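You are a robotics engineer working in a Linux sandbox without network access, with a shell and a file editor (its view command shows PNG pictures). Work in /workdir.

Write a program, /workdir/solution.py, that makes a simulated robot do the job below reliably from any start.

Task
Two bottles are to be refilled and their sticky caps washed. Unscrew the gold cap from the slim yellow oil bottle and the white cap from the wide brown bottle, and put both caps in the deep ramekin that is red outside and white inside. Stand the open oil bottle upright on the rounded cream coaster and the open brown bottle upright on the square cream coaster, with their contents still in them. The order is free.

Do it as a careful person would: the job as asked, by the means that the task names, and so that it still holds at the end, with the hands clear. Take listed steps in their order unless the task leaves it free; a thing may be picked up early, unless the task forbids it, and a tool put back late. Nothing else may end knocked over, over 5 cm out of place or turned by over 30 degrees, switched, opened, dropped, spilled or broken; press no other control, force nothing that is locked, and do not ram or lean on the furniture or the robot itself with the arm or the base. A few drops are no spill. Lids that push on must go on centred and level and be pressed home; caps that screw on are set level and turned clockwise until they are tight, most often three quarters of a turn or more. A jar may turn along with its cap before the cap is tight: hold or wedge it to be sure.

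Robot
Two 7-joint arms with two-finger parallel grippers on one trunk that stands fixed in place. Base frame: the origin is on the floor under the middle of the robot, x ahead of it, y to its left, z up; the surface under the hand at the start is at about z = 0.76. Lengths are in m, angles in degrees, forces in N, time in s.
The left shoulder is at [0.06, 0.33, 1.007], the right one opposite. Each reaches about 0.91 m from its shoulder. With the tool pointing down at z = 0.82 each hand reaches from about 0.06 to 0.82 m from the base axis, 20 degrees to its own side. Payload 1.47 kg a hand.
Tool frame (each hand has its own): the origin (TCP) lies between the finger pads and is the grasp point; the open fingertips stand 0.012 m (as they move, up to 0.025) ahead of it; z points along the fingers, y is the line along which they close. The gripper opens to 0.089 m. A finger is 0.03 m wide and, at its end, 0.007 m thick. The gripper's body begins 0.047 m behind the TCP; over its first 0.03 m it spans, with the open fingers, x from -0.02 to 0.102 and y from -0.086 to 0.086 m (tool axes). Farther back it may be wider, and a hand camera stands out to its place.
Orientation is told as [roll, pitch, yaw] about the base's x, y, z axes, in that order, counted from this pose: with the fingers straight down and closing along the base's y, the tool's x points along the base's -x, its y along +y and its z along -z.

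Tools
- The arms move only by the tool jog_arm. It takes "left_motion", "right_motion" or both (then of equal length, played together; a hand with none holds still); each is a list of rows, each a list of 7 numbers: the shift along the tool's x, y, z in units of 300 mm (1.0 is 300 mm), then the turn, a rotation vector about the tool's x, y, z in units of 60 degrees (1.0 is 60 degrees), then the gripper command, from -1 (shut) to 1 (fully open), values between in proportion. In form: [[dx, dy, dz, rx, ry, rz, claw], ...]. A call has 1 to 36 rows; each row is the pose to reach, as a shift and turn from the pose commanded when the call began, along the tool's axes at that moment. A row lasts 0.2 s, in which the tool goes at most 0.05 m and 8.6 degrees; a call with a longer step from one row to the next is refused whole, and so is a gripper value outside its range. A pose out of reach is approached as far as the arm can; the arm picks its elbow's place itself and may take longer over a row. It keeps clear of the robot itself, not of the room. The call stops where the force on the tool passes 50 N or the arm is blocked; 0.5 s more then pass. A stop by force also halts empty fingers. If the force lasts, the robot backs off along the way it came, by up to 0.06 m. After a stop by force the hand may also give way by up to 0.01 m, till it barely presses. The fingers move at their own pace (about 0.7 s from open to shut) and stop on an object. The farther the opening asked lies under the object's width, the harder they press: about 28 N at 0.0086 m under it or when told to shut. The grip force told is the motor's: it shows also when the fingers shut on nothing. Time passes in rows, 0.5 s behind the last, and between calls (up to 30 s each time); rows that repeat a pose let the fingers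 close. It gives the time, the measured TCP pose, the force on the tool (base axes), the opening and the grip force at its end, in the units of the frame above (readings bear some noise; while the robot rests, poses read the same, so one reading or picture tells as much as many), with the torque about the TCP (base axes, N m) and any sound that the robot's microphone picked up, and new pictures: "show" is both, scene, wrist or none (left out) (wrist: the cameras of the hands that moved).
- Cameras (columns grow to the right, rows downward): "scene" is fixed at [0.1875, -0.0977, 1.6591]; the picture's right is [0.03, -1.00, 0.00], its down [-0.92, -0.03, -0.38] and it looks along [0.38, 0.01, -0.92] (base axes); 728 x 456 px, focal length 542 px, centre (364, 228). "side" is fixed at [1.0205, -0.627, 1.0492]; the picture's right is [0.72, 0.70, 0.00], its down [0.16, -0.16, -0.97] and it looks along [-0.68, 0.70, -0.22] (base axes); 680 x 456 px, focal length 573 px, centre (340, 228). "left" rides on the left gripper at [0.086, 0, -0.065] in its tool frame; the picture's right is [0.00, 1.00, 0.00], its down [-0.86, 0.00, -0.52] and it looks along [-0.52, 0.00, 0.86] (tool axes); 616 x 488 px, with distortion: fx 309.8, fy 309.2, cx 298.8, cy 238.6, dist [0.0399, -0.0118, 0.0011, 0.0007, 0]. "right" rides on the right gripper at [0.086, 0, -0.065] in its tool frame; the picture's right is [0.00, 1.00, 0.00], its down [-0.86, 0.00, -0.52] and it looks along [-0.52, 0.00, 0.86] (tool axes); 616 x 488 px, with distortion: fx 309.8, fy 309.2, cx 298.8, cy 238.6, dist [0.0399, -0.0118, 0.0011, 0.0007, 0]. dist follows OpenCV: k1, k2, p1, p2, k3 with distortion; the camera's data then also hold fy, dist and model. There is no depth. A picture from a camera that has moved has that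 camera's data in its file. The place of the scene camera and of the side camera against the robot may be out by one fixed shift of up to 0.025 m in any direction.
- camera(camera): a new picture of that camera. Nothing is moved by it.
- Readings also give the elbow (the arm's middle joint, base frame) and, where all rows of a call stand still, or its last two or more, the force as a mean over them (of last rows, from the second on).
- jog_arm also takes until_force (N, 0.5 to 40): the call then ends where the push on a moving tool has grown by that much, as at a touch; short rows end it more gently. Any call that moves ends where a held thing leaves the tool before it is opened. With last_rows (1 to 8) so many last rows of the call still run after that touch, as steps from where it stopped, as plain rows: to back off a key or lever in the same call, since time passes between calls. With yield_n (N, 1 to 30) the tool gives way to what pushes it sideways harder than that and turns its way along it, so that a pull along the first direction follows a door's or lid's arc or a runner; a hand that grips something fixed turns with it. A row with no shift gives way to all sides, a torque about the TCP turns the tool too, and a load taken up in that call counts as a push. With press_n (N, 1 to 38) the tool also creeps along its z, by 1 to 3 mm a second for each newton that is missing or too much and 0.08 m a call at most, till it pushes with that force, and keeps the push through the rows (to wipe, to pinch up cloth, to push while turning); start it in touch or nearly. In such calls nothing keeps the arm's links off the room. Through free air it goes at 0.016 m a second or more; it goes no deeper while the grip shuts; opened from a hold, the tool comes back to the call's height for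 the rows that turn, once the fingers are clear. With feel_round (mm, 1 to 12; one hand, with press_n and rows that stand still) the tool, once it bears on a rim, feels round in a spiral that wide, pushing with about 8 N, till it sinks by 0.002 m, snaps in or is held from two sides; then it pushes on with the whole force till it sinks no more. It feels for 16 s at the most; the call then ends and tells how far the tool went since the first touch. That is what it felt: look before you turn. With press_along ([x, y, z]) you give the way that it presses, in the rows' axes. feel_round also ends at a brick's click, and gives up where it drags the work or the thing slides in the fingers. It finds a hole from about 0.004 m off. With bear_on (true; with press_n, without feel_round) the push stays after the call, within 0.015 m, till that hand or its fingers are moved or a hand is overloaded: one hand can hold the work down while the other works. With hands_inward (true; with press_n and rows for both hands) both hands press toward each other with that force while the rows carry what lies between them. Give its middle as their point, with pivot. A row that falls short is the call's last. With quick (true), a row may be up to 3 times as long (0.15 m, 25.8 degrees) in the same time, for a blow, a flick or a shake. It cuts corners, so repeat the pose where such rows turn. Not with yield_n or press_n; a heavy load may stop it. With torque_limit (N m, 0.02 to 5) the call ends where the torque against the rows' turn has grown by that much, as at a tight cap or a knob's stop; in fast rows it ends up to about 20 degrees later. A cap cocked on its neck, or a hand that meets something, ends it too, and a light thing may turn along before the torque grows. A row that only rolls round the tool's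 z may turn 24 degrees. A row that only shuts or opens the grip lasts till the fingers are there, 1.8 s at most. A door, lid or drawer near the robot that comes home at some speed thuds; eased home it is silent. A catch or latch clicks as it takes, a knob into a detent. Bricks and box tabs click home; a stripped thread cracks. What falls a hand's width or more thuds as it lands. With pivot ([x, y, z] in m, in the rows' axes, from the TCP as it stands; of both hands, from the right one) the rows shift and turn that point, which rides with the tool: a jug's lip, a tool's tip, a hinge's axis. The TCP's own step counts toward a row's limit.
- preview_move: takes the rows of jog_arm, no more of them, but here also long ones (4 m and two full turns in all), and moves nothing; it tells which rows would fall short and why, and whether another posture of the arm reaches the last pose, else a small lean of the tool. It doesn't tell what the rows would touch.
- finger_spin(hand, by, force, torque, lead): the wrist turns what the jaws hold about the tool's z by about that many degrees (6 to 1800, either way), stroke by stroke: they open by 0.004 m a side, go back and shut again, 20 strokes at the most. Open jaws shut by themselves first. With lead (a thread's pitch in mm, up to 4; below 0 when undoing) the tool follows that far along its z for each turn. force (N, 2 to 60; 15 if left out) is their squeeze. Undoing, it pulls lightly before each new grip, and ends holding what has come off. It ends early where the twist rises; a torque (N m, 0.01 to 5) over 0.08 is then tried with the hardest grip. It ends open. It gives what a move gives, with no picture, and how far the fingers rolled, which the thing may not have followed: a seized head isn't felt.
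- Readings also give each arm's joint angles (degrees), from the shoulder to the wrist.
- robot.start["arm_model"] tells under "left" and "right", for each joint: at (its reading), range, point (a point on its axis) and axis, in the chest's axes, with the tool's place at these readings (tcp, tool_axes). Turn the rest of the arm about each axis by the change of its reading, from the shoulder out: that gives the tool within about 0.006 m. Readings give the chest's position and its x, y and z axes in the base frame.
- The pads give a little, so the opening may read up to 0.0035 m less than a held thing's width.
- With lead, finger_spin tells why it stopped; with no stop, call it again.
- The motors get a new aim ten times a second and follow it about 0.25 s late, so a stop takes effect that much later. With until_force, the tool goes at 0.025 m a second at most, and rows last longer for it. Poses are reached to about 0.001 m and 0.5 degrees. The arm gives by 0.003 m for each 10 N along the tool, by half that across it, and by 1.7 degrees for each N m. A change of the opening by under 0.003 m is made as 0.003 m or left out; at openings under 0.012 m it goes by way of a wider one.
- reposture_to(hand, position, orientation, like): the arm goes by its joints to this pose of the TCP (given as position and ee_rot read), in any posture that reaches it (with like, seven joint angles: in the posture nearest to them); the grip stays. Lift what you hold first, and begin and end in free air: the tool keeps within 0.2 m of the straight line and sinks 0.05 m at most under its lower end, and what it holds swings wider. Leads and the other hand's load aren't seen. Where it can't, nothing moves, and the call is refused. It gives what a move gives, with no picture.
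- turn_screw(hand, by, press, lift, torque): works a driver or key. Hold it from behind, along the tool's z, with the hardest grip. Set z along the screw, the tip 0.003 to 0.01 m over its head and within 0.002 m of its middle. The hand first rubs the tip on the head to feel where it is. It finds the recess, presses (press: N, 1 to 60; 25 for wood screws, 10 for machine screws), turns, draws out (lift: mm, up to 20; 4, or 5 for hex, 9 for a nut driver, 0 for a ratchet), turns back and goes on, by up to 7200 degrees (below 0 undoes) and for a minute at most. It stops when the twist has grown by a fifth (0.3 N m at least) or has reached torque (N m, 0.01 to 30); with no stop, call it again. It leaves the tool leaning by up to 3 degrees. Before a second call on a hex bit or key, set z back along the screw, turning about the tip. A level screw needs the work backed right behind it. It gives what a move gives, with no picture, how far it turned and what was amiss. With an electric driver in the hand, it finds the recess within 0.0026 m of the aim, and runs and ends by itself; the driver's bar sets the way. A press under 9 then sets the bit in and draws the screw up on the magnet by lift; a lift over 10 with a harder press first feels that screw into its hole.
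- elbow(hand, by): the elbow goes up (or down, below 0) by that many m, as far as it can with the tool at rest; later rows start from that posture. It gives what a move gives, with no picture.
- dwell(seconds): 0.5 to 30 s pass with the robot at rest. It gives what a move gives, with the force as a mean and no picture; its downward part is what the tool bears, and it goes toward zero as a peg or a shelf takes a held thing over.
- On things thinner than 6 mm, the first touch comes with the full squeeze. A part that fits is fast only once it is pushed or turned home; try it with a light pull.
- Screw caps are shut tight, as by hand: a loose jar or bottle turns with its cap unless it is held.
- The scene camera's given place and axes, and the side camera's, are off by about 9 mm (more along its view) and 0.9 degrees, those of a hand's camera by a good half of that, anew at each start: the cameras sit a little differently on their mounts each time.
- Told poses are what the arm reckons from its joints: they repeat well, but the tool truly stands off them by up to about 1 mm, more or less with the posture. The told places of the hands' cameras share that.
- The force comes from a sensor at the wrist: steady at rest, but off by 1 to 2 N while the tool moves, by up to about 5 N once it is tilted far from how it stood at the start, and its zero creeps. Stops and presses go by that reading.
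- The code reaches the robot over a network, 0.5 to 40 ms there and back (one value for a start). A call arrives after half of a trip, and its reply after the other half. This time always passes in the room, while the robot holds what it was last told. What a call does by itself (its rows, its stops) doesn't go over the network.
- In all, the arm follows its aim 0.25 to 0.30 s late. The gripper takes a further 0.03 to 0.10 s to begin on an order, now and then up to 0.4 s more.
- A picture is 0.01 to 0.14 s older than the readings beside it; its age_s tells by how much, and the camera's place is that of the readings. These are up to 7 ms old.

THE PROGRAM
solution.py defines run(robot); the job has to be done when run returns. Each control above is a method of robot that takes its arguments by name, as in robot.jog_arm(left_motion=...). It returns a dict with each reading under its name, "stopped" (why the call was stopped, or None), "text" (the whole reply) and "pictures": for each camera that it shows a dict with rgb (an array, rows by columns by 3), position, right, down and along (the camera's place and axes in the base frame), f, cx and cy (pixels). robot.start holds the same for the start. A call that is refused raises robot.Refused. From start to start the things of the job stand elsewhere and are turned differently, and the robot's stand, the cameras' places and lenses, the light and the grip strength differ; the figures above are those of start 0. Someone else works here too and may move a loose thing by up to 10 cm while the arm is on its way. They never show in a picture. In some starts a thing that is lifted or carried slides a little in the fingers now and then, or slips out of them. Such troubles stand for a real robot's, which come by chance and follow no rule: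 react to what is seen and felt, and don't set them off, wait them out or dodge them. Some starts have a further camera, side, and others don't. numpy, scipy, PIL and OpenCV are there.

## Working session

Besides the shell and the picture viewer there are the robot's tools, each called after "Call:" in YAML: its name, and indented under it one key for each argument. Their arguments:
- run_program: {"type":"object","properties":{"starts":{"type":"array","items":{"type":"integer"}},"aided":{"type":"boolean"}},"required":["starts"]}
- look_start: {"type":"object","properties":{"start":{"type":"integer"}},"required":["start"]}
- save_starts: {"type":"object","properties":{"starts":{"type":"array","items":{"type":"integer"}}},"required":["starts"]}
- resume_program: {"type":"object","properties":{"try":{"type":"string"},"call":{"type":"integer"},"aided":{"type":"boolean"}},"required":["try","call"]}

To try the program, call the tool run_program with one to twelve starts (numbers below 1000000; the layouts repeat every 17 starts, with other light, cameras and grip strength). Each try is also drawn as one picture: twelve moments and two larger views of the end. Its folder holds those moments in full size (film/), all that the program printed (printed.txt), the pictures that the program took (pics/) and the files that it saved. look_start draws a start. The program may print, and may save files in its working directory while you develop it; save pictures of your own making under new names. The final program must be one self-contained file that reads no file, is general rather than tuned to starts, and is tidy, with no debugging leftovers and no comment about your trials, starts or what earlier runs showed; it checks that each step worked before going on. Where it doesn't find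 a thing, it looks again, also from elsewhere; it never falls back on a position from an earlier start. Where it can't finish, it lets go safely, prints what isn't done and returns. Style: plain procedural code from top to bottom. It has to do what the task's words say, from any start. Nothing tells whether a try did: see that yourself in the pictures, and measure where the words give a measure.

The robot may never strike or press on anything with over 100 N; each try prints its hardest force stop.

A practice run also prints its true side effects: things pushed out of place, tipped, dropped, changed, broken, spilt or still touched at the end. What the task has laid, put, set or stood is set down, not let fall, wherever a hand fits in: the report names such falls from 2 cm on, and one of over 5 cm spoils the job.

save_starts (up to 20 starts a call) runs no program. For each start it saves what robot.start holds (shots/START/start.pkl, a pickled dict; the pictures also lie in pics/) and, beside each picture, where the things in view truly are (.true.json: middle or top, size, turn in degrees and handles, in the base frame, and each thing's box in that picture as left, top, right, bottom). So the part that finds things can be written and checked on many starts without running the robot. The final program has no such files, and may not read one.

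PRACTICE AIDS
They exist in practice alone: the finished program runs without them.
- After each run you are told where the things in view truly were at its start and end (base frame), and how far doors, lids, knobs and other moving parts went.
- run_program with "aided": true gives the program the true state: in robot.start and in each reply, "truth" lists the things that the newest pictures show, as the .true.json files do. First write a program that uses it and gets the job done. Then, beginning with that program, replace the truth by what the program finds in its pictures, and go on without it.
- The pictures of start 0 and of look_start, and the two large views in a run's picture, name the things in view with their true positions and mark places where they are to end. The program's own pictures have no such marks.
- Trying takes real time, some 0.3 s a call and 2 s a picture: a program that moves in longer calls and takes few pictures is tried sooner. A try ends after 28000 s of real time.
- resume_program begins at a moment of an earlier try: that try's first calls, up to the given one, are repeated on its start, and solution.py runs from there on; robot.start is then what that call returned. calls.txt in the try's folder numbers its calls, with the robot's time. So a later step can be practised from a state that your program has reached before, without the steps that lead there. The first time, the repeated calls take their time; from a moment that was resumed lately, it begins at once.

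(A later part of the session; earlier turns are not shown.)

View /workdir/view/ends.png

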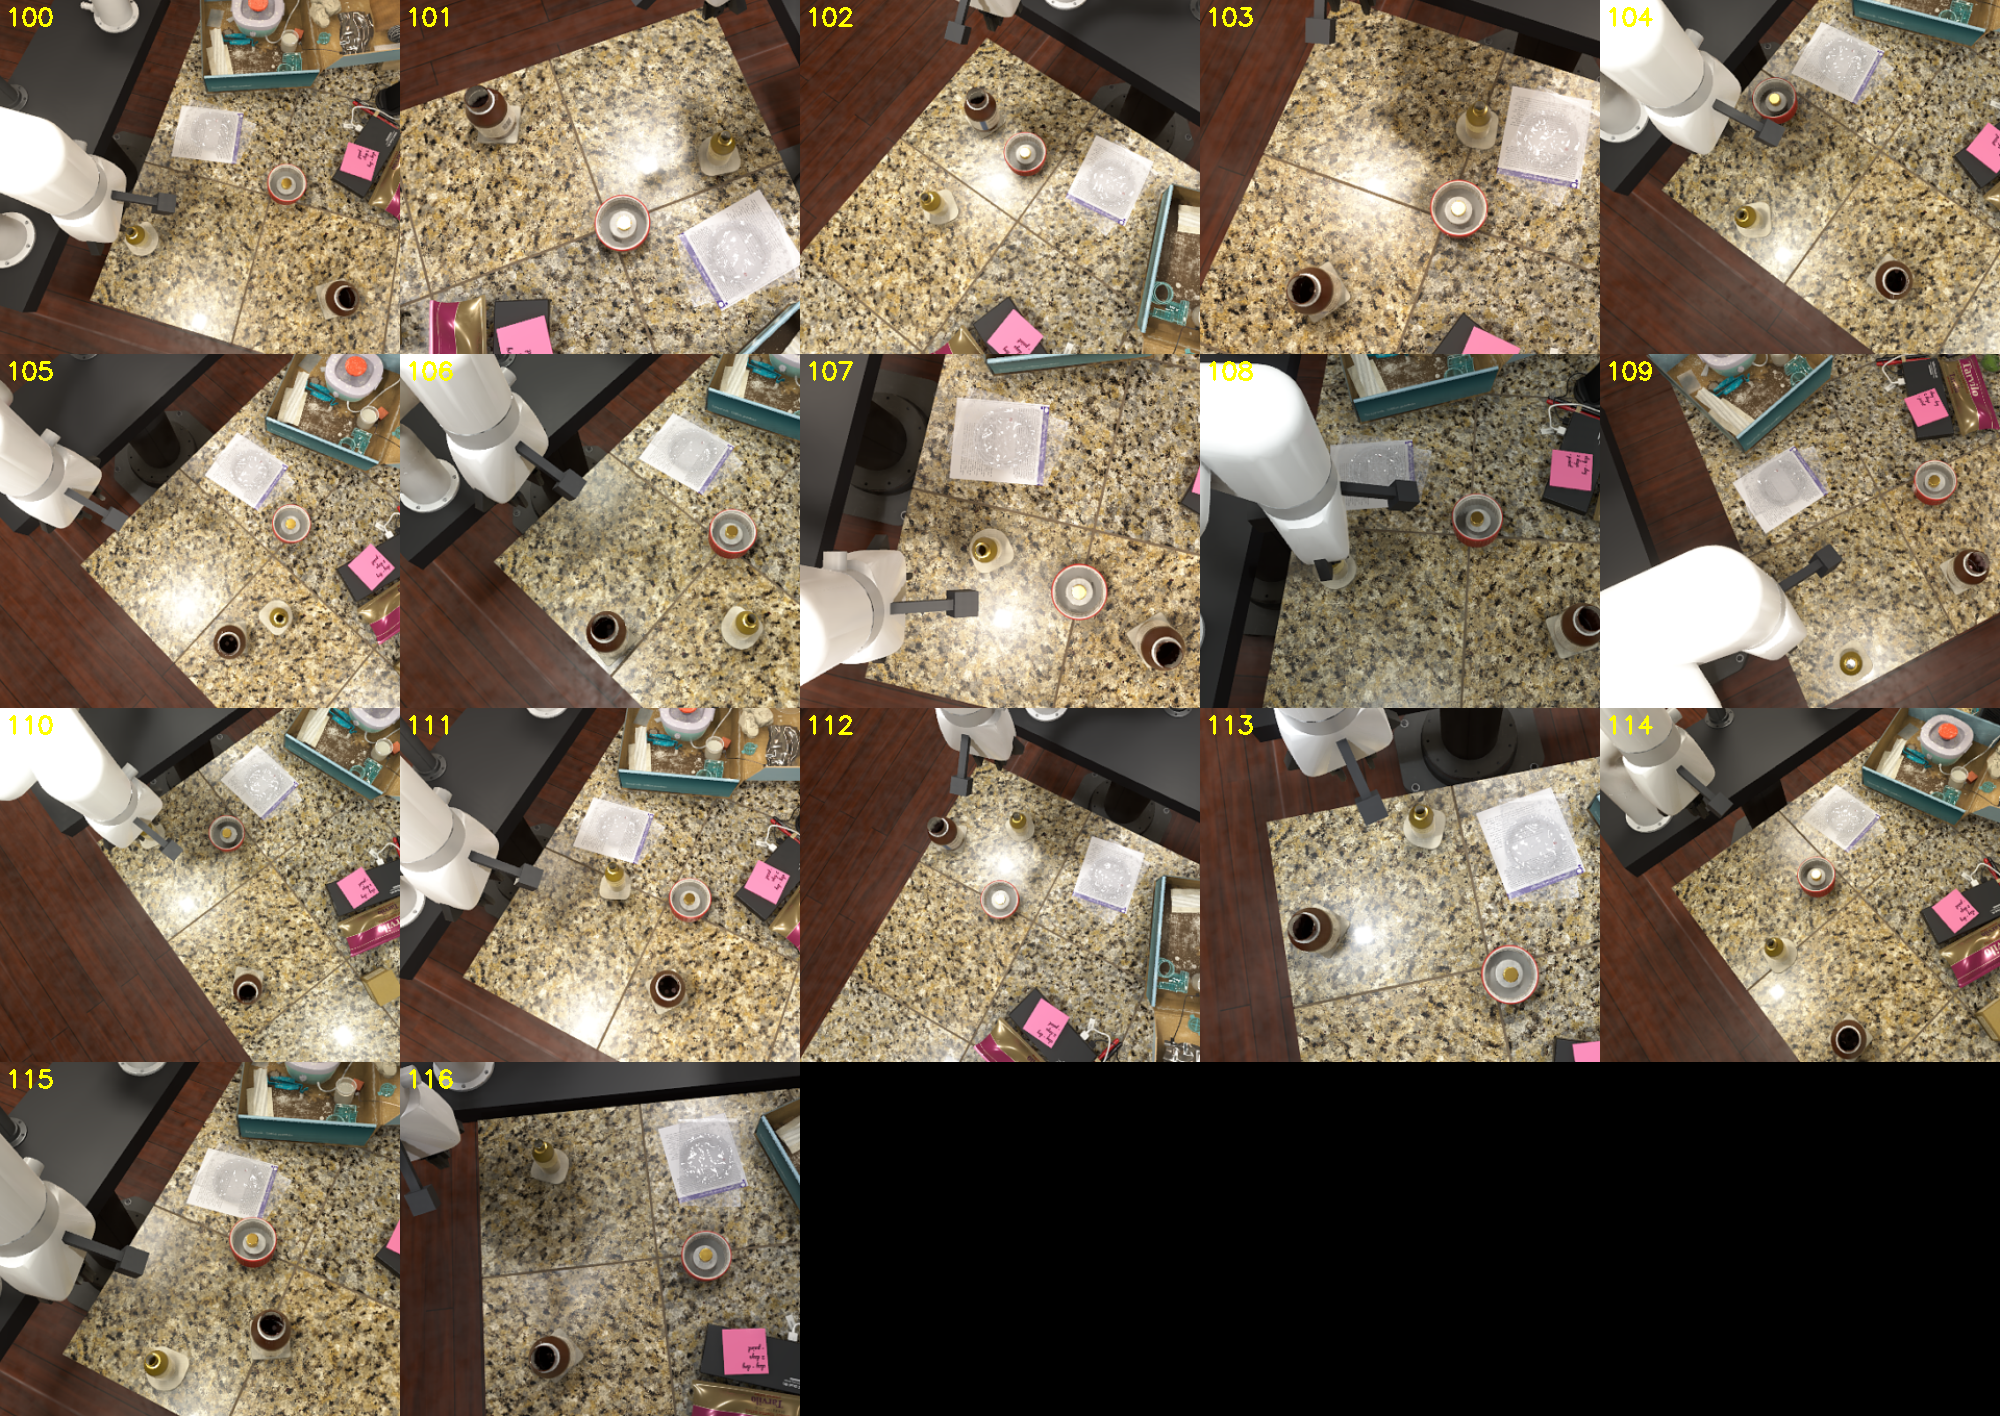

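Call:
run_program:
  starts: [2117,3418,4719,5020,6321,7622,8923,10224,21525,32826,44127,55428]
  aided: false

```text
start 2117: the program ran to its end; ended at 433 s after 217 calls; force stops 0; side effects: none; picture: runs/023_start2117/film.png
truly, at the start (base frame, m): oil bottle middle [0.593, 0.088, 0.816], turned 78.0 degrees; lid middle [0.593, 0.088, 0.868], turned 78.0 degrees; ramekin middle [0.662, -0.053, 0.783], turned 76.0 degrees; vitamin bottle middle [0.722, 0.059, 0.823], turned -96.0 degrees; lid middle [0.722, 0.059, 0.88], turned -96.0 degrees; round clay coaster middle [0.496, -0.085, 0.764], turned 110.0 degrees; square clay coaster middle [0.696, -0.244, 0.764], turned -130.0 degrees; clear plastic film middle [0.438, 0.051, 0.773], its own corners [[0.354, 0.121, 0.76], [0.341, 0.001, 0.76], [0.522, -0.019, 0.76], [0.536, 0.098, 0.76]], 99% lying open; wheel head middle [0.458, 0.396, 0.841], turned -90.0 degrees; clear parts tray middle [0.436, 0.045, 0.769], turned -90.0 degrees; instruction leaflet middle [0.427, 0.039, 0.76], its own corners [[0.338, 0.097, 0.76], [0.358, -0.041, 0.76], [0.516, -0.018, 0.76], [0.496, 0.12, 0.76]], 100% lying open; wheel speed dial middle [0.462, 0.331, 0.799], turned to 0.0 degrees (shut 0.0, open 180.0); splash pan middle [0.458, 0.396, 0.827], turned -79.0 degrees; used paper towel middle [0.384, 0.271, 0.77], its own corners [[0.34, 0.333, 0.769], [0.402, 0.195, 0.768], [0.429, 0.209, 0.771], [0.367, 0.347, 0.771]], 90% lying open; used paper towel middle [0.394, 0.247, 0.765], its own corners [[0.346, 0.277, 0.763], [0.392, 0.19, 0.765], [0.442, 0.216, 0.763], [0.397, 0.304, 0.764]], 100% lying open; cardboard box middle [0.476, 0.336, 0.801], turned -71.0 degrees
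truly, at the end (base frame, m): oil bottle middle [0.495, -0.087, 0.824], turned 69.0 degrees; lid middle [0.662, -0.054, 0.795], turned 93.0 degrees; ramekin middle [0.662, -0.053, 0.783], turned 76.0 degrees; vitamin bottle middle [0.696, -0.245, 0.831], turned -119.0 degrees; lid middle [0.661, -0.054, 0.777], turned -147.0 degrees; round clay coaster middle [0.496, -0.085, 0.764], turned 110.0 degrees; square clay coaster middle [0.696, -0.244, 0.764], turned -130.0 degrees; wheel head middle [0.458, 0.396, 0.841], turned -90.0 degrees; splash pan middle [0.458, 0.396, 0.827], turned -79.0 degrees; mini pottery wheel middle [0.458, 0.396, 0.796], turned -79.0 degrees; wheel speed dial middle [0.462, 0.331, 0.799], turned to 0.0 degrees (shut 0.0, open 180.0); smeared foil scrap middle [0.341, 0.379, 0.764], its own corners [[0.319, 0.407, 0.763], [0.325, 0.347, 0.763], [0.363, 0.351, 0.763], [0.357, 0.411, 0.763]], 100% lying open; clay comb middle [0.39, 0.394, 0.764], turned -90.0 degrees; power station handle middle [0.543, 0.67, 0.964], turned to 80.0 degrees (shut 0.0, open 90.0); orange paint pot middle [0.489, 0.685, 0.917], turned -90.0 degrees; cardboard box middle [0.476, 0.336, 0.801], turned -71.0 degrees
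truly, parts that move: wheel speed dial turns from 0 (shut) to 180 (open) degrees: 0 at the start, 0 to 0 on the way, 0 at the end; power station handle turns from 0 (shut) to 90 (open) degrees: 80 at the start, 80 to 80 on the way, 80 at the end; tea light carton lid turns from 0 (shut) to 170 (open) degrees: -0 at the start, -0 to -0 on the way, -0 at the end

start 3418: the program ran to its end; ended at 476 s after 241 calls; force stops 0; side effects: none; picture: runs/023_start3418/film.png
truly, at the start (base frame, m): oil bottle middle [0.579, 0.08, 0.816], turned -102.0 degrees; lid middle [0.579, 0.08, 0.868], turned -102.0 degrees; ramekin middle [0.55, -0.055, 0.783], turned -70.0 degrees; vitamin bottle middle [0.672, 0.059, 0.823], turned -96.0 degrees; lid middle [0.672, 0.059, 0.88], turned -96.0 degrees; round clay coaster middle [0.405, -0.075, 0.764], turned -80.0 degrees; square clay coaster middle [0.742, -0.216, 0.764], turned 54.0 degrees; wheel speed dial middle [0.412, 0.331, 0.799], turned to 0.0 degrees (shut 0.0, open 180.0); clay mould tube middle [0.521, 0.245, 0.784], turned -90.0 degrees; wheel head middle [0.408, 0.396, 0.841], turned -90.0 degrees; cardboard box middle [0.426, 0.336, 0.801], turned -71.0 degrees; torn foil strip middle [0.594, 0.312, 0.832], turned -90.0 degrees; used paper towel middle [0.344, 0.247, 0.765], its own corners [[0.296, 0.277, 0.763], [0.342, 0.19, 0.765], [0.392, 0.216, 0.763], [0.347, 0.304, 0.764]], 100% lying open; clay press cap middle [0.596, 0.333, 0.848], turned -71.0 degrees; used paper towel middle [0.334, 0.271, 0.77], its own corners [[0.29, 0.333, 0.769], [0.352, 0.195, 0.768], [0.379, 0.209, 0.771], [0.317, 0.347, 0.771]], 90% lying open; splash pan middle [0.408, 0.396, 0.827],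 turned -79.0 degrees
truly, at the end (base frame, m): oil bottle middle [0.406, -0.075, 0.824], turned -101.0 degrees; lid middle [0.551, -0.057, 0.795], turned -160.0 degrees; ramekin middle [0.551, -0.056, 0.783], turned -71.0 degrees; vitamin bottle middle [0.747, -0.215, 0.831], turned -124.0 degrees; lid middle [0.552, -0.057, 0.777], turned -150.0 degrees; round clay coaster middle [0.405, -0.075, 0.764], turned -80.0 degrees; square clay coaster middle [0.742, -0.216, 0.764], turned 54.0 degrees; wheel head middle [0.408, 0.396, 0.841], turned -90.0 degrees; splash pan middle [0.408, 0.396, 0.827], turned -79.0 degrees; power station handle middle [0.493, 0.67, 0.964], turned to 80.0 degrees (shut 0.0, open 90.0); mini pottery wheel middle [0.408, 0.396, 0.796], turned -79.0 degrees; wheel speed dial middle [0.412, 0.331, 0.799], turned to 0.0 degrees (shut 0.0, open 180.0); orange paint pot middle [0.439, 0.685, 0.917], turned -90.0 degrees; small paintbrush middle [0.463, 0.671, 0.91], turned 3.0 degrees; clay lump middle [0.571, 0.423, 0.86]; clay comb middle [0.34, 0.394, 0.764], turned -90.0 degrees
truly, parts that move: wheel speed dial turns from 0 (shut) to 180 (open) degrees: 0 at the start, 0 to 0 on the way, 0 at the end; power station handle turns from 0 (shut) to 90 (open) degrees: 80 at the start, 80 to 80 on the way, 80 at the end; tea light carton lid turns from 0 (shut) to 170 (open) degrees: -0 at the start, -0 to -0 on the way, -0 at the end

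start 4719: the program ran to its end; ended at 422 s after 216 calls; force stops 0; side effects: none; picture: runs/023_start4719/film.png
truly, at the start (base frame, m): oil bottle middle [0.569, 0.055, 0.816], turned -157.0 degrees; lid middle [0.569, 0.055, 0.868], turned -157.0 degrees; ramekin middle [0.607, -0.164, 0.783], turned 96.0 degrees; vitamin bottle middle [0.722, 0.059, 0.823], turned -96.0 degrees; lid middle [0.722, 0.059, 0.88], turned -96.0 degrees; round clay coaster middle [0.425, -0.211, 0.764], turned 50.0 degrees; square clay coaster middle [0.529, -0.355, 0.764], turned -157.0 degrees; clear plastic film middle [0.438, 0.051, 0.773], its own corners [[0.354, 0.121, 0.76], [0.341, 0.001, 0.76], [0.522, -0.019, 0.76], [0.536, 0.098, 0.76]], 99% lying open; used paper towel middle [0.394, 0.247, 0.765], its own corners [[0.346, 0.278, 0.763], [0.391, 0.19, 0.765], [0.442, 0.216, 0.763], [0.397, 0.304, 0.764]], 100% lying open; clear parts tray middle [0.436, 0.045, 0.769], turned -90.0 degrees; used paper towel middle [0.384, 0.271, 0.77], its own corners [[0.339, 0.333, 0.769], [0.402, 0.195, 0.768], [0.429, 0.209, 0.771], [0.366, 0.347, 0.771]], 90% lying open; wheel speed dial middle [0.462, 0.331, 0.799], turned to 0.0 degrees (shut 0.0, open 180.0); instruction leaflet middle [0.427, 0.039, 0.76], its own corners [[0.338, 0.097, 0.76], [0.358, -0.041, 0.76], [0.516, -0.018, 0.76], [0.496, 0.12, 0.76]], 100% lying open; clay mould tube middle [0.571, 0.245, 0.784], turned -90.0 degrees; cardboard box middle [0.476, 0.336, 0.801], turned -71.0 degrees; wheel head middle [0.458, 0.396, 0.841], turned -90.0 degrees
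truly, at the end (base frame, m): oil bottle middle [0.426, -0.209, 0.824], turned -177.0 degrees; lid middle [0.608, -0.167, 0.795], turned -138.0 degrees; ramekin middle [0.608, -0.165, 0.783], turned 96.0 degrees; vitamin bottle middle [0.532, -0.356, 0.831], turned -128.0 degrees; lid middle [0.609, -0.165, 0.777], turned -81.0 degrees; round clay coaster middle [0.425, -0.211, 0.764], turned 50.0 degrees; square clay coaster middle [0.529, -0.355, 0.764], turned -157.0 degrees; wheel head middle [0.458, 0.396, 0.841], turned -90.0 degrees; splash pan middle [0.458, 0.396, 0.827], turned -79.0 degrees; mini pottery wheel middle [0.458, 0.396, 0.796], turned -79.0 degrees; wheel speed dial middle [0.462, 0.331, 0.799], turned to 0.0 degrees (shut 0.0, open 180.0); smeared foil scrap middle [0.341, 0.379, 0.764], its own corners [[0.319, 0.407, 0.763], [0.325, 0.347, 0.763], [0.363, 0.351, 0.763], [0.357, 0.411, 0.763]], 100% lying open; clay comb middle [0.39, 0.394, 0.764], turned -90.0 degrees; power station handle middle [0.542, 0.67, 0.964], turned to 80.0 degrees (shut 0.0, open 90.0); orange paint pot middle [0.489, 0.685, 0.917], turned -90.0 degrees; cardboard box middle [0.476, 0.336, 0.801], turned -71.0 degrees
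truly, parts that move: wheel speed dial turns from 0 (shut) to 180 (open) degrees: 0 at the start, 0 to 0 on the way, 0 at the end; power station handle turns from 0 (shut) to 90 (open) degrees: 80 at the start, 80 to 80 on the way, 80 at the end

start 5020: the program ran to its end; ended at 452 s after 230 calls; force stops 0; side effects: none; picture: runs/023_start5020/film.png
truly, at the start (base frame, m): oil bottle middle [0.582, 0.002, 0.816], turned 165.0 degrees; lid middle [0.582, 0.002, 0.868], turned 165.0 degrees; ramekin middle [0.615, -0.225, 0.783], turned 55.0 degrees; vitamin bottle middle [0.671, 0.022, 0.823], turned 166.0 degrees; lid middle [0.671, 0.022, 0.88], turned 166.0 degrees; round clay coaster middle [0.455, -0.193, 0.764], turned 128.0 degrees; square clay coaster middle [0.756, -0.277, 0.764], turned -135.0 degrees; wheel speed dial middle [0.462, 0.281, 0.799], turned to 0.0 degrees (shut 0.0, open 180.0); wheel head middle [0.458, 0.346, 0.841], turned -90.0 degrees; used paper towel middle [0.394, 0.197, 0.765], its own corners [[0.346, 0.227, 0.763], [0.392, 0.14, 0.765], [0.442, 0.166, 0.763], [0.397, 0.254, 0.764]], 100% lying open; used paper towel middle [0.384, 0.221, 0.77], its own corners [[0.34, 0.283, 0.769], [0.402, 0.145, 0.768], [0.429, 0.159, 0.771], [0.367, 0.297, 0.771]], 90% lying open; cardboard box middle [0.476, 0.286, 0.801], turned -71.0 degrees; splash pan middle [0.458, 0.346, 0.827], turned -79.0 degrees; vase shaping guide middle [0.416, 0.267, 0.767], turned -90.0 degrees; clay mould tube middle [0.571, 0.195, 0.784], turned -90.0 degrees; bowl shaping guide middle [0.431, 0.281, 0.767], turned -90.0 degrees
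truly, at the end (base frame, m): oil bottle middle [0.456, -0.193, 0.824], turned 153.0 degrees; lid middle [0.614, -0.225, 0.795], turned -159.0 degrees; ramekin middle [0.615, -0.225, 0.783], turned 55.0 degrees; vitamin bottle middle [0.757, -0.276, 0.831], turned 139.0 degrees; lid middle [0.617, -0.225, 0.777], turned 164.0 degrees; round clay coaster middle [0.455, -0.193, 0.764], turned 128.0 degrees; square clay coaster middle [0.756, -0.277, 0.764], turned -135.0 degrees; wheel head middle [0.458, 0.346, 0.841], turned -90.0 degrees; splash pan middle [0.458, 0.346, 0.827], turned -79.0 degrees; power station handle middle [0.543, 0.62, 0.964], turned to 80.0 degrees (shut 0.0, open 90.0); mini pottery wheel middle [0.458, 0.346, 0.796], turned -79.0 degrees; smeared foil scrap middle [0.341, 0.329, 0.764], its own corners [[0.319, 0.357, 0.763], [0.325, 0.297, 0.763], [0.363, 0.301, 0.763], [0.357, 0.361, 0.763]], 100% lying open; clay comb middle [0.39, 0.344, 0.764], turned -90.0 degrees; pottery wheel cord middle [0.458, 0.51, 0.786]; wheel speed dial middle [0.462, 0.281, 0.799], turned to 0.0 degrees (shut 0.0, open 180.0); cup shaping guide middle [0.4, 0.552, 0.764], turned -90.0 degrees
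truly, parts that move: wheel speed dial turns from 0 (shut) to 180 (open) degrees: 0 at the start, 0 to 0 on the way, 0 at the end; power station handle turns from 0 (shut) to 90 (open) degrees: 80 at the start, 80 to 80 on the way, 80 at the end; tea light carton lid turns from 0 (shut) to 170 (open) degrees: -0 at the start, -0 to -0 on the way, -0 at the end

start 6321: the program ran to its end; ended at 433 s after 217 calls; force stops 0; side effects: none; picture: runs/023_start6321/film.png
truly, at the start (base frame, m): oil bottle middle [0.519, 0.203, 0.816], turned -91.0 degrees; lid middle [0.519, 0.203, 0.868], turned -91.0 degrees; ramekin middle [0.528, 0.114, 0.783], turned 95.0 degrees; vitamin bottle middle [0.671, -0.038, 0.823], turned -110.0 degrees; lid middle [0.671, -0.038, 0.88], turned -110.0 degrees; round clay coaster middle [0.313, -0.158, 0.764], turned 158.0 degrees; square clay coaster middle [0.671, -0.169, 0.764], turned -143.0 degrees; torn foil strip middle [0.544, 0.412, 0.832], turned -90.0 degrees; clay mould tube middle [0.471, 0.345, 0.784], turned -90.0 degrees; clay press cap middle [0.546, 0.433, 0.848], turned -71.0 degrees; clear plastic film middle [0.338, 0.151, 0.773], its own corners [[0.254, 0.221, 0.76], [0.241, 0.101, 0.76], [0.422, 0.081, 0.76], [0.436, 0.198, 0.76]], 99% lying open; clay press middle [0.488, 0.371, 0.788], turned -71.0 degrees; clear parts tray middle [0.336, 0.145, 0.769], turned -90.0 degrees; instruction leaflet middle [0.327, 0.139, 0.76], its own corners [[0.238, 0.197, 0.76], [0.258, 0.059, 0.76], [0.416, 0.082, 0.76], [0.396, 0.22, 0.76]], 100% lying open; wheel speed dial middle [0.362, 0.431, 0.799], turned to 0.0 degrees (shut 0.0, open 180.0); crumpled foil wrapper middle [0.62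, 0.456, 0.865], its own corners [[0.563, 0.51, 0.855], [0.603, 0.386, 0.851], [0.668, 0.397, 0.861], [0.641, 0.526, 0.869]], 83% lying open
truly, at the end (base frame, m): oil bottle middle [0.315, -0.158, 0.824], turned -106.0 degrees; lid middle [0.529, 0.115, 0.795], turned -69.0 degrees; ramekin middle [0.529, 0.114, 0.783], turned 96.0 degrees; vitamin bottle middle [0.673, -0.169, 0.831], turned -120.0 degrees; lid middle [0.529, 0.114, 0.777], turned 99.0 degrees; round clay coaster middle [0.313, -0.158, 0.764], turned 158.0 degrees; square clay coaster middle [0.671, -0.169, 0.764], turned -143.0 degrees; wheel head middle [0.358, 0.496, 0.841], turned -90.0 degrees; splash pan middle [0.358, 0.496, 0.827], turned -79.0 degrees; wheel speed dial middle [0.362, 0.431, 0.799], turned to 0.0 degrees (shut 0.0, open 180.0); cardboard box middle [0.376, 0.436, 0.801], turned -71.0 degrees; mini pottery wheel middle [0.358, 0.496, 0.796], turned -79.0 degrees; clay lump middle [0.521, 0.524, 0.86]; clay press cap middle [0.546, 0.433, 0.848], turned -71.0 degrees; vase shaping guide middle [0.316, 0.417, 0.767], turned -90.0 degrees; bowl shaping guide middle [0.331, 0.432, 0.767], turned -90.0 degrees
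truly, parts that move: wheel speed dial turns from 0 (shut) to 180 (open) degrees: 0 at the start, 0 to 0 on the way, 0 at the end; tea light carton lid turns from 0 (shut) to 170 (open) degrees: -0 at the start, -0 to -0 on the way, -0 at the end

start 7622: the program ran to its end; ended at 434 s after 231 calls; force stops 0; side effects: none; picture: runs/023_start7622/film.png
truly, at the start (base frame, m): oil bottle middle [0.51, 0.058, 0.816], turned 5.0 degrees; lid middle [0.51, 0.058, 0.868], turned 5.0 degrees; ramekin middle [0.579, -0.103, 0.783], turned -4.0 degrees; vitamin bottle middle [0.672, 0.009, 0.823], turned -96.0 degrees; lid middle [0.672, 0.009, 0.88], turned -96.0 degrees; round clay coaster middle [0.337, -0.202, 0.764], turned -43.0 degrees; square clay coaster middle [0.747, -0.287, 0.764], turned -159.0 degrees; wheel head middle [0.408, 0.346, 0.841], turned -90.0 degrees; wheel speed dial middle [0.412, 0.281, 0.799], turned to 0.0 degrees (shut 0.0, open 180.0); splash pan middle [0.408, 0.346, 0.827], turned -79.0 degrees; used paper towel middle [0.334, 0.221, 0.77], its own corners [[0.29, 0.283, 0.769], [0.352, 0.145, 0.768], [0.379, 0.159, 0.771], [0.317, 0.297, 0.771]], 90% lying open; used paper towel middle [0.344, 0.197, 0.765], its own corners [[0.296, 0.227, 0.763], [0.342, 0.14, 0.765], [0.392, 0.166, 0.763], [0.347, 0.254, 0.764]], 100% lying open; cardboard box middle [0.426, 0.286, 0.801], turned -71.0 degrees; vase shaping guide middle [0.366, 0.267, 0.767], turned -90.0 degrees; bowl shaping guide middle [0.381, 0.281, 0.767], turned -90.0 degrees; clay mould tube middle [0.521, 0.195, 0.784], turned -90.0 degrees
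truly, at the end (base frame, m): oil bottle middle [0.339, -0.2, 0.824], turned -11.0 degrees; lid middle [0.577, -0.103, 0.795], turned -38.0 degrees; ramekin middle [0.579, -0.103, 0.783], turned -4.0 degrees; vitamin bottle middle [0.748, -0.287, 0.831], turned -121.0 degrees; lid middle [0.579, -0.103, 0.777], turned 175.0 degrees; round clay coaster middle [0.337, -0.202, 0.764], turned -43.0 degrees; square clay coaster middle [0.747, -0.287, 0.764], turned -159.0 degrees; wheel head middle [0.408, 0.346, 0.841], turned -90.0 degrees; power station handle middle [0.493, 0.62, 0.964], turned to 80.0 degrees (shut 0.0, open 90.0); splash pan middle [0.408, 0.346, 0.827], turned -79.0 degrees; small paintbrush middle [0.463, 0.621, 0.91], turned 3.0 degrees; mini pottery wheel middle [0.408, 0.346, 0.796], turned -79.0 degrees; pottery wheel cord middle [0.408, 0.51, 0.786]; yellow paint pot middle [0.503, 0.656, 0.917], turned -90.0 degrees; clay lump middle [0.571, 0.373, 0.86]; wheel speed dial middle [0.412, 0.281, 0.799], turned to 0.0 degrees (shut 0.0, open 180.0)
truly, parts that move: wheel speed dial turns from 0 (shut) to 180 (open) degrees: 0 at the start, 0 to 0 on the way, 0 at the end; power station handle turns from 0 (shut) to 90 (open) degrees: 80 at the start, 80 to 80 on the way, 80 at the end; tea light carton lid turns from 0 (shut) to 170 (open) degrees: -0 at the start, -0 to -0 on the way, -0 at the end

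start 8923: the program ran to its end; ended at 454 s after 231 calls; force stops 0; side effects: none; picture: runs/023_start8923/film.png
truly, at the start (base frame, m): oil bottle middle [0.582, 0.097, 0.816], turned -85.0 degrees; lid middle [0.582, 0.097, 0.868], turned -85.0 degrees; ramekin middle [0.646, -0.044, 0.783], turned 145.0 degrees; vitamin bottle middle [0.698, 0.082, 0.823], turned -86.0 degrees; lid middle [0.698, 0.082, 0.88], turned -86.0 degrees; round clay coaster middle [0.366, -0.25, 0.764], turned -36.0 degrees; square clay coaster middle [0.808, -0.257, 0.764], turned -149.0 degrees; used paper towel middle [0.394, 0.247, 0.765], its own corners [[0.346, 0.277, 0.763], [0.392, 0.19, 0.765], [0.442, 0.216, 0.763], [0.397, 0.304, 0.764]], 100% lying open; used paper towel middle [0.384, 0.271, 0.77], its own corners [[0.34, 0.333, 0.769], [0.402, 0.195, 0.768], [0.429, 0.209, 0.771], [0.367, 0.347, 0.771]], 90% lying open; wheel head middle [0.458, 0.396, 0.841], turned -90.0 degrees; clear plastic film middle [0.438, 0.051, 0.773], its own corners [[0.354, 0.121, 0.76], [0.341, 0.001, 0.76], [0.522, -0.019, 0.76], [0.536, 0.098, 0.76]], 99% lying open; clear parts tray middle [0.436, 0.045, 0.769], turned -90.0 degrees; wheel speed dial middle [0.462, 0.331, 0.799], turned to 0.0 degrees (shut 0.0, open 180.0); instruction leaflet middle [0.427, 0.039, 0.76], its own corners [[0.338, 0.097, 0.76], [0.358, -0.041, 0.76], [0.516, -0.018, 0.76], [0.496, 0.12, 0.76]], 100% lying open; splash pan middle [0.458, 0.396, 0.827], turned -79.0 degrees; vase shaping guide middle [0.416, 0.317, 0.767], turned -90.0 degrees
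truly, at the end (base frame, m): oil bottle middle [0.367, -0.25, 0.824], turned -107.0 degrees; lid middle [0.642, -0.048, 0.795], turned -101.0 degrees; ramekin middle [0.644, -0.046, 0.783], turned 145.0 degrees; vitamin bottle middle [0.807, -0.257, 0.831], turned -113.0 degrees; lid middle [0.644, -0.047, 0.777], turned 166.0 degrees; round clay coaster middle [0.366, -0.25, 0.764], turned -36.0 degrees; square clay coaster middle [0.808, -0.257, 0.764], turned -149.0 degrees; wheel head middle [0.458, 0.396, 0.841], turned -90.0 degrees; splash pan middle [0.458, 0.396, 0.827], turned -79.0 degrees; mini pottery wheel middle [0.458, 0.396, 0.796], turned -79.0 degrees; wheel speed dial middle [0.462, 0.331, 0.799], turned to 0.0 degrees (shut 0.0, open 180.0); smeared foil scrap middle [0.341, 0.379, 0.764], its own corners [[0.319, 0.407, 0.763], [0.325, 0.347, 0.763], [0.363, 0.351, 0.763], [0.357, 0.411, 0.763]], 100% lying open; clay comb middle [0.39, 0.394, 0.764], turned -90.0 degrees; power station handle middle [0.543, 0.67, 0.964], turned to 80.0 degrees (shut 0.0, open 90.0); orange paint pot middle [0.489, 0.685, 0.917], turned -90.0 degrees; cardboard box middle [0.476, 0.336, 0.801], turned -71.0 degrees
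truly, parts that move: wheel speed dial turns from 0 (shut) to 180 (open) degrees: 0 at the start, 0 to 0 on the way, 0 at the end; power station handle turns from 0 (shut) to 90 (open) degrees: 80 at the start, 80 to 80 on the way, 80 at the end; tea light carton lid turns from 0 (shut) to 170 (open) degrees: -0 at the start, -0 to -0 on the way, -0 at the end

start 10224: the program ran to its end; ended at 426 s after 216 calls; force stops 0; side effects: none; picture: runs/023_start10224/film.png
truly, at the start (base frame, m): oil bottle middle [0.663, 0.096, 0.816], turned -174.0 degrees; lid middle [0.663, 0.096, 0.868], turned -174.0 degrees; ramekin middle [0.779, -0.107, 0.783], turned 43.0 degrees; vitamin bottle middle [0.636, 0.003, 0.823], turned -57.0 degrees; lid middle [0.636, 0.003, 0.88], turned -57.0 degrees; round clay coaster middle [0.457, -0.352, 0.764], turned -174.0 degrees; square clay coaster middle [0.737, -0.298, 0.764], turned 180.0 degrees; orange paint pot lid middle [0.539, 0.686, 0.927], turned to -0.0 degrees (shut 0.0, open 150.0); power station handle middle [0.592, 0.67, 0.964], turned to 80.0 degrees (shut 0.0, open 90.0); orange paint pot middle [0.539, 0.685, 0.917], turned -90.0 degrees; blue paint pot lid middle [0.571, 0.696, 0.927], turned to -0.0 degrees (shut 0.0, open 150.0); small paintbrush middle [0.563, 0.671, 0.91], turned 3.0 degrees; blue paint pot middle [0.571, 0.696, 0.917], turned -90.0 degrees; power station USB key middle [0.496, 0.668, 0.867], slid to -0.0 (shut 0.0, open 0.002); power station AC key middle [0.495, 0.642, 0.867], slid to -0.0 (shut 0.0, open 0.002); power station power key middle [0.498, 0.694, 0.867], slid to -0.0 (shut 0.0, open 0.002)
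truly, at the end (base frame, m): oil bottle middle [0.455, -0.351, 0.824], turned 148.0 degrees; lid middle [0.777, -0.108, 0.795], turned 143.0 degrees; ramekin middle [0.775, -0.109, 0.783], turned 42.0 degrees; vitamin bottle middle [0.738, -0.298, 0.831], turned -85.0 degrees; lid middle [0.778, -0.105, 0.777], turned -154.0 degrees; round clay coaster middle [0.457, -0.352, 0.764], turned -174.0 degrees; square clay coaster middle [0.737, -0.298, 0.764], turned 180.0 degrees; wheel head middle [0.508, 0.396, 0.841], turned -90.0 degrees; splash pan middle [0.508, 0.396, 0.827], turned -79.0 degrees; power station light key middle [0.493, 0.616, 0.867], slid to -0.0 (shut 0.0, open 0.002); smeared foil scrap middle [0.391, 0.379, 0.764], its own corners [[0.369, 0.407, 0.763], [0.375, 0.347, 0.763], [0.413, 0.351, 0.763], [0.407, 0.411, 0.763]], 100% lying open; mini pottery wheel middle [0.508, 0.396, 0.796], turned -79.0 degrees; clay comb middle [0.44, 0.394, 0.764], turned -90.0 degrees; power station AC key middle [0.495, 0.642, 0.867], slid to -0.0 (shut 0.0, open 0.002); orange paint pot lid middle [0.539, 0.686, 0.927], turned to -0.0 degrees (shut 0.0, open 150.0); power station USB key middle [0.496, 0.668, 0.867], slid to -0.0 (shut 0.0, open 0.002)
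truly, parts that move: orange paint pot lid turns from 0 (shut) to 150 (open) degrees: -0 at the start, -0 to -0 on the way, -0 at the end; power station handle turns from 0 (shut) to 90 (open) degrees: 80 at the start, 80 to 80 on the way, 80 at the end; blue paint pot lid turns from 0 (shut) to 150 (open) degrees: -0 at the start, -0 to -0 on the way, -0 at the end; power station USB key slides from 0 (shut) to 2 (open) mm: -0 at the start, -0 to -0 on the way, -0 at the end; power station AC key slides from 0 (shut) to 2 (open) mm: -0 at the start, -0 to -0 on the way, -0 at the end; power station power key slides from 0 (shut) to 2 (open) mm: -0 at the start, -0 to -0 on the way, -0 at the end; power station light key slides from 0 (shut) to 2 (open) mm: -0 at the start, -0 to -0 on the way, -0 at the end; tea light carton lid turns from 0 (shut) to 170 (open) degrees: -0 at the start, -0 to -0 on the way, -0 at the end

start 21525: the program ran to its end; ended at 452 s after 233 calls; force stops 0; side effects: none; picture: runs/023_start21525/film.png
truly, at the start (base frame, m): oil bottle middle [0.64, 0.12, 0.816], turned -90.0 degrees; lid middle [0.64, 0.12, 0.868], turned -90.0 degrees; ramekin middle [0.65, 0.007, 0.783], turned -14.0 degrees; vitamin bottle middle [0.772, 0.059, 0.823], turned -96.0 degrees; lid middle [0.772, 0.059, 0.88], turned -96.0 degrees; round clay coaster middle [0.767, -0.168, 0.764], turned 88.0 degrees; square clay coaster middle [0.724, -0.274, 0.764], turned -42.0 degrees; orange paint pot lid middle [0.539, 0.686, 0.927], turned to -0.0 degrees (shut 0.0, open 150.0); power station light key middle [0.493, 0.616, 0.867], slid to -0.0 (shut 0.0, open 0.002); orange paint pot middle [0.539, 0.685, 0.917], turned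 -90.0 degrees; power station AC key middle [0.495, 0.642, 0.867], slid to -0.0 (shut 0.0, open 0.002); power station USB key middle [0.496, 0.668, 0.867], slid to -0.0 (shut 0.0, open 0.002); power station power key middle [0.498, 0.694, 0.867], slid to -0.0 (shut 0.0, open 0.002); power station handle middle [0.593, 0.67, 0.964], turned to 80.0 degrees (shut 0.0, open 90.0); small paintbrush middle [0.563, 0.671, 0.91], turned 3.0 degrees; blue paint pot lid middle [0.571, 0.696, 0.927], turned to -0.0 degrees (shut 0.0, open 150.0)
truly, at the end (base frame, m): oil bottle middle [0.768, -0.17, 0.824], turned -115.0 degrees; lid middle [0.65, 0.006, 0.795], turned -149.0 degrees; ramekin middle [0.65, 0.006, 0.783], turned -14.0 degrees; vitamin bottle middle [0.725, -0.273, 0.831], turned -120.0 degrees; lid middle [0.65, 0.006, 0.777], turned -147.0 degrees; round clay coaster middle [0.767, -0.168, 0.764], turned 88.0 degrees; square clay coaster middle [0.724, -0.274, 0.764], turned -42.0 degrees; wheel head middle [0.508, 0.396, 0.841], turned -90.0 degrees; splash pan middle [0.508, 0.396, 0.827], turned -79.0 degrees; power station light key middle [0.493, 0.616, 0.867], slid to -0.0 (shut 0.0, open 0.002); smeared foil scrap middle [0.391, 0.379, 0.764], its own corners [[0.369, 0.407, 0.763], [0.375, 0.347, 0.763], [0.413, 0.351, 0.763], [0.407, 0.411, 0.763]], 100% lying open; mini pottery wheel middle [0.508, 0.396, 0.796], turned -79.0 degrees; clay comb middle [0.44, 0.394, 0.764], turned -90.0 degrees; power station AC key middle [0.495, 0.642, 0.867], slid to -0.0 (shut 0.0, open 0.002); orange paint pot lid middle [0.539, 0.686, 0.927], turned to -0.0 degrees (shut 0.0, open 150.0); power station USB key middle [0.496, 0.668, 0.867], slid to -0.0 (shut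 0.0, open 0.002)
truly, parts that move: orange paint pot lid turns from 0 (shut) to 150 (open) degrees: -0 at the start, -0 to -0 on the way, -0 at the end; power station light key slides from 0 (shut) to 2 (open) mm: -0 at the start, -0 to -0 on the way, -0 at the end; power station AC key slides from 0 (shut) to 2 (open) mm: -0 at the start, -0 to -0 on the way, -0 at the end; power station USB key slides from 0 (shut) to 2 (open) mm: -0 at the start, -0 to -0 on the way, -0 at the end; power station power key slides from 0 (shut) to 2 (open) mm: -0 at the start, -0 to -0 on the way, -0 at the end; power station handle turns from 0 (shut) to 90 (open) degrees: 80 at the start, 80 to 80 on the way, 80 at the end; blue paint pot lid turns from 0 (shut) to 150 (open) degrees: -0 at the start, -0 to -0 on the way, -0 at the end; tea light carton lid turns from 0 (shut) to 170 (open) degrees: -0 at the start, -0 to -0 on the way, -0 at the end

start 32826: the program ran to its end; ended at 449 s after 230 calls; force stops 0; side effects: none; picture: runs/023_start32826/film.png
truly, at the start (base frame, m): oil bottle middle [0.578, 0.063, 0.816], turned 96.0 degrees; lid middle [0.578, 0.063, 0.868], turned 96.0 degrees; ramekin middle [0.596, -0.063, 0.783], turned 84.0 degrees; vitamin bottle middle [0.698, -0.004, 0.823], turned 90.0 degrees; lid middle [0.698, -0.004, 0.88], turned 90.0 degrees; round clay coaster middle [0.401, -0.122, 0.764], turned -100.0 degrees; square clay coaster middle [0.738, -0.311, 0.764], turned -113.0 degrees; clear plastic film middle [0.438, 0.051, 0.773], its own corners [[0.354, 0.121, 0.76], [0.341, 0.001, 0.76], [0.522, -0.019, 0.76], [0.536, 0.098, 0.76]], 99% lying open; clear parts tray middle [0.436, 0.045, 0.769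], turned -90.0 degrees; instruction leaflet middle [0.427, 0.039, 0.76], its own corners [[0.338, 0.097, 0.76], [0.358, -0.041, 0.76], [0.516, -0.018, 0.76], [0.496, 0.12, 0.76]], 100% lying open; used paper towel middle [0.394, 0.247, 0.765], its own corners [[0.346, 0.277, 0.763], [0.392, 0.19, 0.765], [0.442, 0.216, 0.763], [0.397, 0.304, 0.764]], 100% lying open; used paper towel middle [0.384, 0.271, 0.77], its own corners [[0.34, 0.333, 0.769], [0.402, 0.195, 0.768], [0.429, 0.209, 0.771], [0.367, 0.347, 0.771]], 90% lying open; wheel speed dial middle [0.462, 0.331, 0.799], turned to 0.0 degrees (shut 0.0, open 180.0); wheel head middle [0.458, 0.396, 0.841], turned -90.0 degrees; cardboard box middle [0.476, 0.336, 0.801], turned -71.0 degrees; vase shaping guide middle [0.416, 0.317, 0.767], turned -90.0 degrees
truly, at the end (base frame, m): oil bottle middle [0.401, -0.121, 0.824], turned 90.0 degrees; lid middle [0.597, -0.063, 0.795], turned 59.0 degrees; ramekin middle [0.596, -0.064, 0.783], turned 84.0 degrees; vitamin bottle middle [0.74, -0.312, 0.831], turned 68.0 degrees; lid middle [0.597, -0.064, 0.777], turned -14.0 degrees; round clay coaster middle [0.401, -0.122, 0.764], turned -100.0 degrees; square clay coaster middle [0.738, -0.311, 0.764], turned -113.0 degrees; wheel head middle [0.458, 0.396, 0.841], turned -90.0 degrees; splash pan middle [0.458, 0.396, 0.827], turned -79.0 degrees; mini pottery wheel middle [0.458, 0.396, 0.796], turned -79.0 degrees; wheel speed dial middle [0.462, 0.331, 0.799], turned to 0.0 degrees (shut 0.0, open 180.0); smeared foil scrap middle [0.341, 0.379, 0.764], its own corners [[0.319, 0.407, 0.763], [0.325, 0.347, 0.763], [0.363, 0.351, 0.763], [0.357, 0.411, 0.763]], 100% lying open; clay comb middle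 [0.39, 0.394, 0.764], turned -90.0 degrees; cardboard box middle [0.476, 0.336, 0.801], turned -71.0 degrees; bowl shaping guide middle [0.431, 0.331, 0.767], turned -90.0 degrees; vase shaping guide middle [0.416, 0.317, 0.767], turned -90.0 degrees
truly, parts that move: wheel speed dial turns from 0 (shut) to 180 (open) degrees: 0 at the start, 0 to 0 on the way, 0 at the end; tea light carton lid turns from 0 (shut) to 170 (open) degrees: -0 at the start, -0 to -0 on the way, -0 at the end; wheel spindle turns from 0 (shut) to 360 (open) degrees: -0 at the start, -0 to -0 on the way, -0 at the end

start 44127: the program ran to its end; ended at 421 s after 217 calls; force stops 0; side effects: none; picture: runs/023_start44127/film.png
truly, at the start (base frame, m): oil bottle middle [0.594, 0.078, 0.816], turned -83.0 degrees; lid middle [0.594, 0.078, 0.868], turned -83.0 degrees; ramekin middle [0.526, -0.125, 0.783], turned 3.0 degrees; vitamin bottle middle [0.686, 0.081, 0.823], turned 85.0 degrees; lid middle [0.686, 0.081, 0.88], turned 85.0 degrees; round clay coaster middle [0.607, -0.297, 0.764], turned 82.0 degrees; square clay coaster middle [0.789, -0.247, 0.764], turned 7.0 degrees; clear plastic film middle [0.438, 0.051, 0.773], its own corners [[0.354, 0.121, 0.76], [0.341, 0.001, 0.76], [0.522, -0.019, 0.76], [0.536, 0.098, 0.76]], 99% lying open; clear parts tray middle [0.436, 0.045, 0.769], turned -90.0 degrees; used paper towel middle [0.394, 0.247, 0.765], its own corners [[0.346, 0.277, 0.763], [0.392, 0.19, 0.765], [0.442, 0.216, 0.763], [0.397, 0.304, 0.764]], 100% lying open; instruction leaflet middle [0.427, 0.039, 0.76], its own corners [[0.338, 0.097, 0.76], [0.358, -0.041, 0.76], [0.516, -0.018, 0.76], [0.496, 0.12, 0.76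]], 100% lying open; clay mould tube middle [0.571, 0.245, 0.784], turned -90.0 degrees; used paper towel middle [0.384, 0.271, 0.77], its own corners [[0.34, 0.333, 0.769], [0.402, 0.195, 0.768], [0.429, 0.209, 0.771], [0.367, 0.347, 0.771]], 90% lying open; wheel speed dial middle [0.462, 0.331, 0.799], turned to 0.0 degrees (shut 0.0, open 180.0); wheel head middle [0.458, 0.396, 0.841], turned -90.0 degrees; cardboard box middle [0.476, 0.336, 0.801], turned -71.0 degrees
truly, at the end (base frame, m): oil bottle middle [0.606, -0.297, 0.824], turned -118.0 degrees; lid middle [0.525, -0.128, 0.795], turned -150.0 degrees; ramekin middle [0.526, -0.127, 0.783], turned 3.0 degrees; vitamin bottle middle [0.789, -0.247, 0.831], turned 58.0 degrees; lid middle [0.525, -0.129, 0.777], turned 72.0 degrees; round clay coaster middle [0.607, -0.297, 0.764], turned 82.0 degrees; square clay coaster middle [0.789, -0.247, 0.764], turned 7.0 degrees; wheel head middle [0.458, 0.396, 0.841], turned -90.0 degrees; splash pan middle [0.458, 0.396, 0.827], turned -79.0 degrees; mini pottery wheel middle [0.458, 0.396, 0.796], turned -79.0 degrees; wheel speed dial middle [0.462, 0.331, 0.799], turned to 0.0 degrees (shut 0.0, open 180.0); smeared foil scrap middle [0.341, 0.379, 0.764], its own corners [[0.319, 0.407, 0.763], [0.325, 0.347, 0.763], [0.363, 0.351, 0.763], [0.357, 0.411, 0.763]], 100% lying open; clay comb middle [0.39, 0.394, 0.764], turned -90.0 degrees; power station handle middle [0.543, 0.67, 0.964], turned to 80.0 degrees (shut 0.0, open 90.0); orange paint pot middle [0.489, 0.685, 0.917], turned -90.0 degrees; cardboard box middle [0.476, 0.336, 0.801], turned -71.0 degrees
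truly, parts that move: wheel speed dial turns from 0 (shut) to 180 (open) degrees: 0 at the start, 0 to 0 on the way, 0 at the end; power station handle turns from 0 (shut) to 90 (open) degrees: 80 at the start, 80 to 80 on the way, 80 at the end; tea light carton lid turns from 0 (shut) to 170 (open) degrees: -0 at the start, -0 to -0 on the way, -0 at the end

start 55428: the program ran to its end; ended at 458 s after 231 calls; force stops 0; side effects: none; picture: runs/023_start55428/film.png
truly, at the start (base frame, m): oil bottle middle [0.544, 0.096, 0.816], turned -1.0 degrees; lid middle [0.544, 0.096, 0.868], turned -1.0 degrees; ramekin middle [0.444, -0.118, 0.783], turned -116.0 degrees; vitamin bottle middle [0.672, 0.059, 0.823], turned -96.0 degrees; lid middle [0.672, 0.059, 0.88], turned -96.0 degrees; round clay coaster middle [0.319, -0.272, 0.764], turned 76.0 degrees; square clay coaster middle [0.769, -0.3, 0.764], turned 41.0 degrees; wheel head middle [0.408, 0.396, 0.841], turned -90.0 degrees; used paper towel middle [0.344, 0.247, 0.765], its own corners [[0.296, 0.277, 0.763], [0.342, 0.19, 0.765], [0.392, 0.216, 0.763], [0.347, 0.304, 0.764]], 100% lying open; used paper towel middle [0.334, 0.271, 0.77], its own corners [[0.29, 0.333, 0.769], [0.352, 0.195, 0.768], [0.379, 0.209, 0.771], [0.317, 0.347, 0.771]], 90% lying open; wheel speed dial middle [0.412, 0.331, 0.799], turned to 0.0 degrees (shut 0.0, open 180.0); clear plastic film middle [0.388, 0.051, 0.773], its own corners [[0.304, 0.121, 0.76], [0.291, 0.001, 0.76], [0.472, -0.019, 0.76], [0.486, 0.098, 0.76]], 99% lying open; clear parts tray middle [0.386, 0.045, 0.769], turned -90.0 degrees; instruction leaflet middle [0.377, 0.039, 0.76], its own corners [[0.288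, 0.097, 0.76], [0.308, -0.041, 0.76], [0.466, -0.018, 0.76], [0.446, 0.12, 0.76]], 100% lying open; cardboard box middle [0.426, 0.336, 0.801], turned -71.0 degrees; splash pan middle [0.408, 0.396, 0.827], turned -79.0 degrees
truly, at the end (base frame, m): oil bottle middle [0.319, -0.27, 0.824], turned -31.0 degrees; lid middle [0.443, -0.115, 0.795], turned -10.0 degrees; ramekin middle [0.443, -0.117, 0.783], turned -117.0 degrees; vitamin bottle middle [0.769, -0.3, 0.831], turned -125.0 degrees; lid middle [0.441, -0.117, 0.777], turned -104.0 degrees; round clay coaster middle [0.319, -0.272, 0.764], turned 76.0 degrees; square clay coaster middle [0.769, -0.3, 0.764], turned 41.0 degrees; wheel head middle [0.408, 0.396, 0.841], turned -90.0 degrees; splash pan middle [0.408, 0.396, 0.827], turned -79.0 degrees; mini pottery wheel middle [0.408, 0.396, 0.796], turned -79.0 degrees; power station handle middle [0.493, 0.67, 0.964], turned to 80.0 degrees (shut 0.0, open 90.0); wheel speed dial middle [0.412, 0.331, 0.799], turned to 0.0 degrees (shut 0.0, open 180.0); orange paint pot lid middle [0.439, 0.686, 0.927], turned to -0.0 degrees (shut 0.0, open 150.0); orange paint pot middle [0.439, 0.685, 0.917], turned -90.0 degrees; small paintbrush middle [0.463, 0.671, 0.91], turned 3.0 degrees; clay lump middle [0.571, 0.423, 0.86]
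truly, parts that move: wheel speed dial turns from 0 (shut) to 180 (open) degrees: 0 at the start, 0 to 0 on the way, 0 at the end; power station handle turns from 0 (shut) to 90 (open) degrees: 80 at the start, 80 to 80 on the way, 80 at the end; orange paint pot lid turns from 0 (shut) to 150 (open) degrees: -0 at the start, -0 to -0 on the way, -0 at the end; tea light carton lid turns from 0 (shut) to 170 (open) degrees: -0 at the start, -0 to -0 on the way, -0 at the end
```

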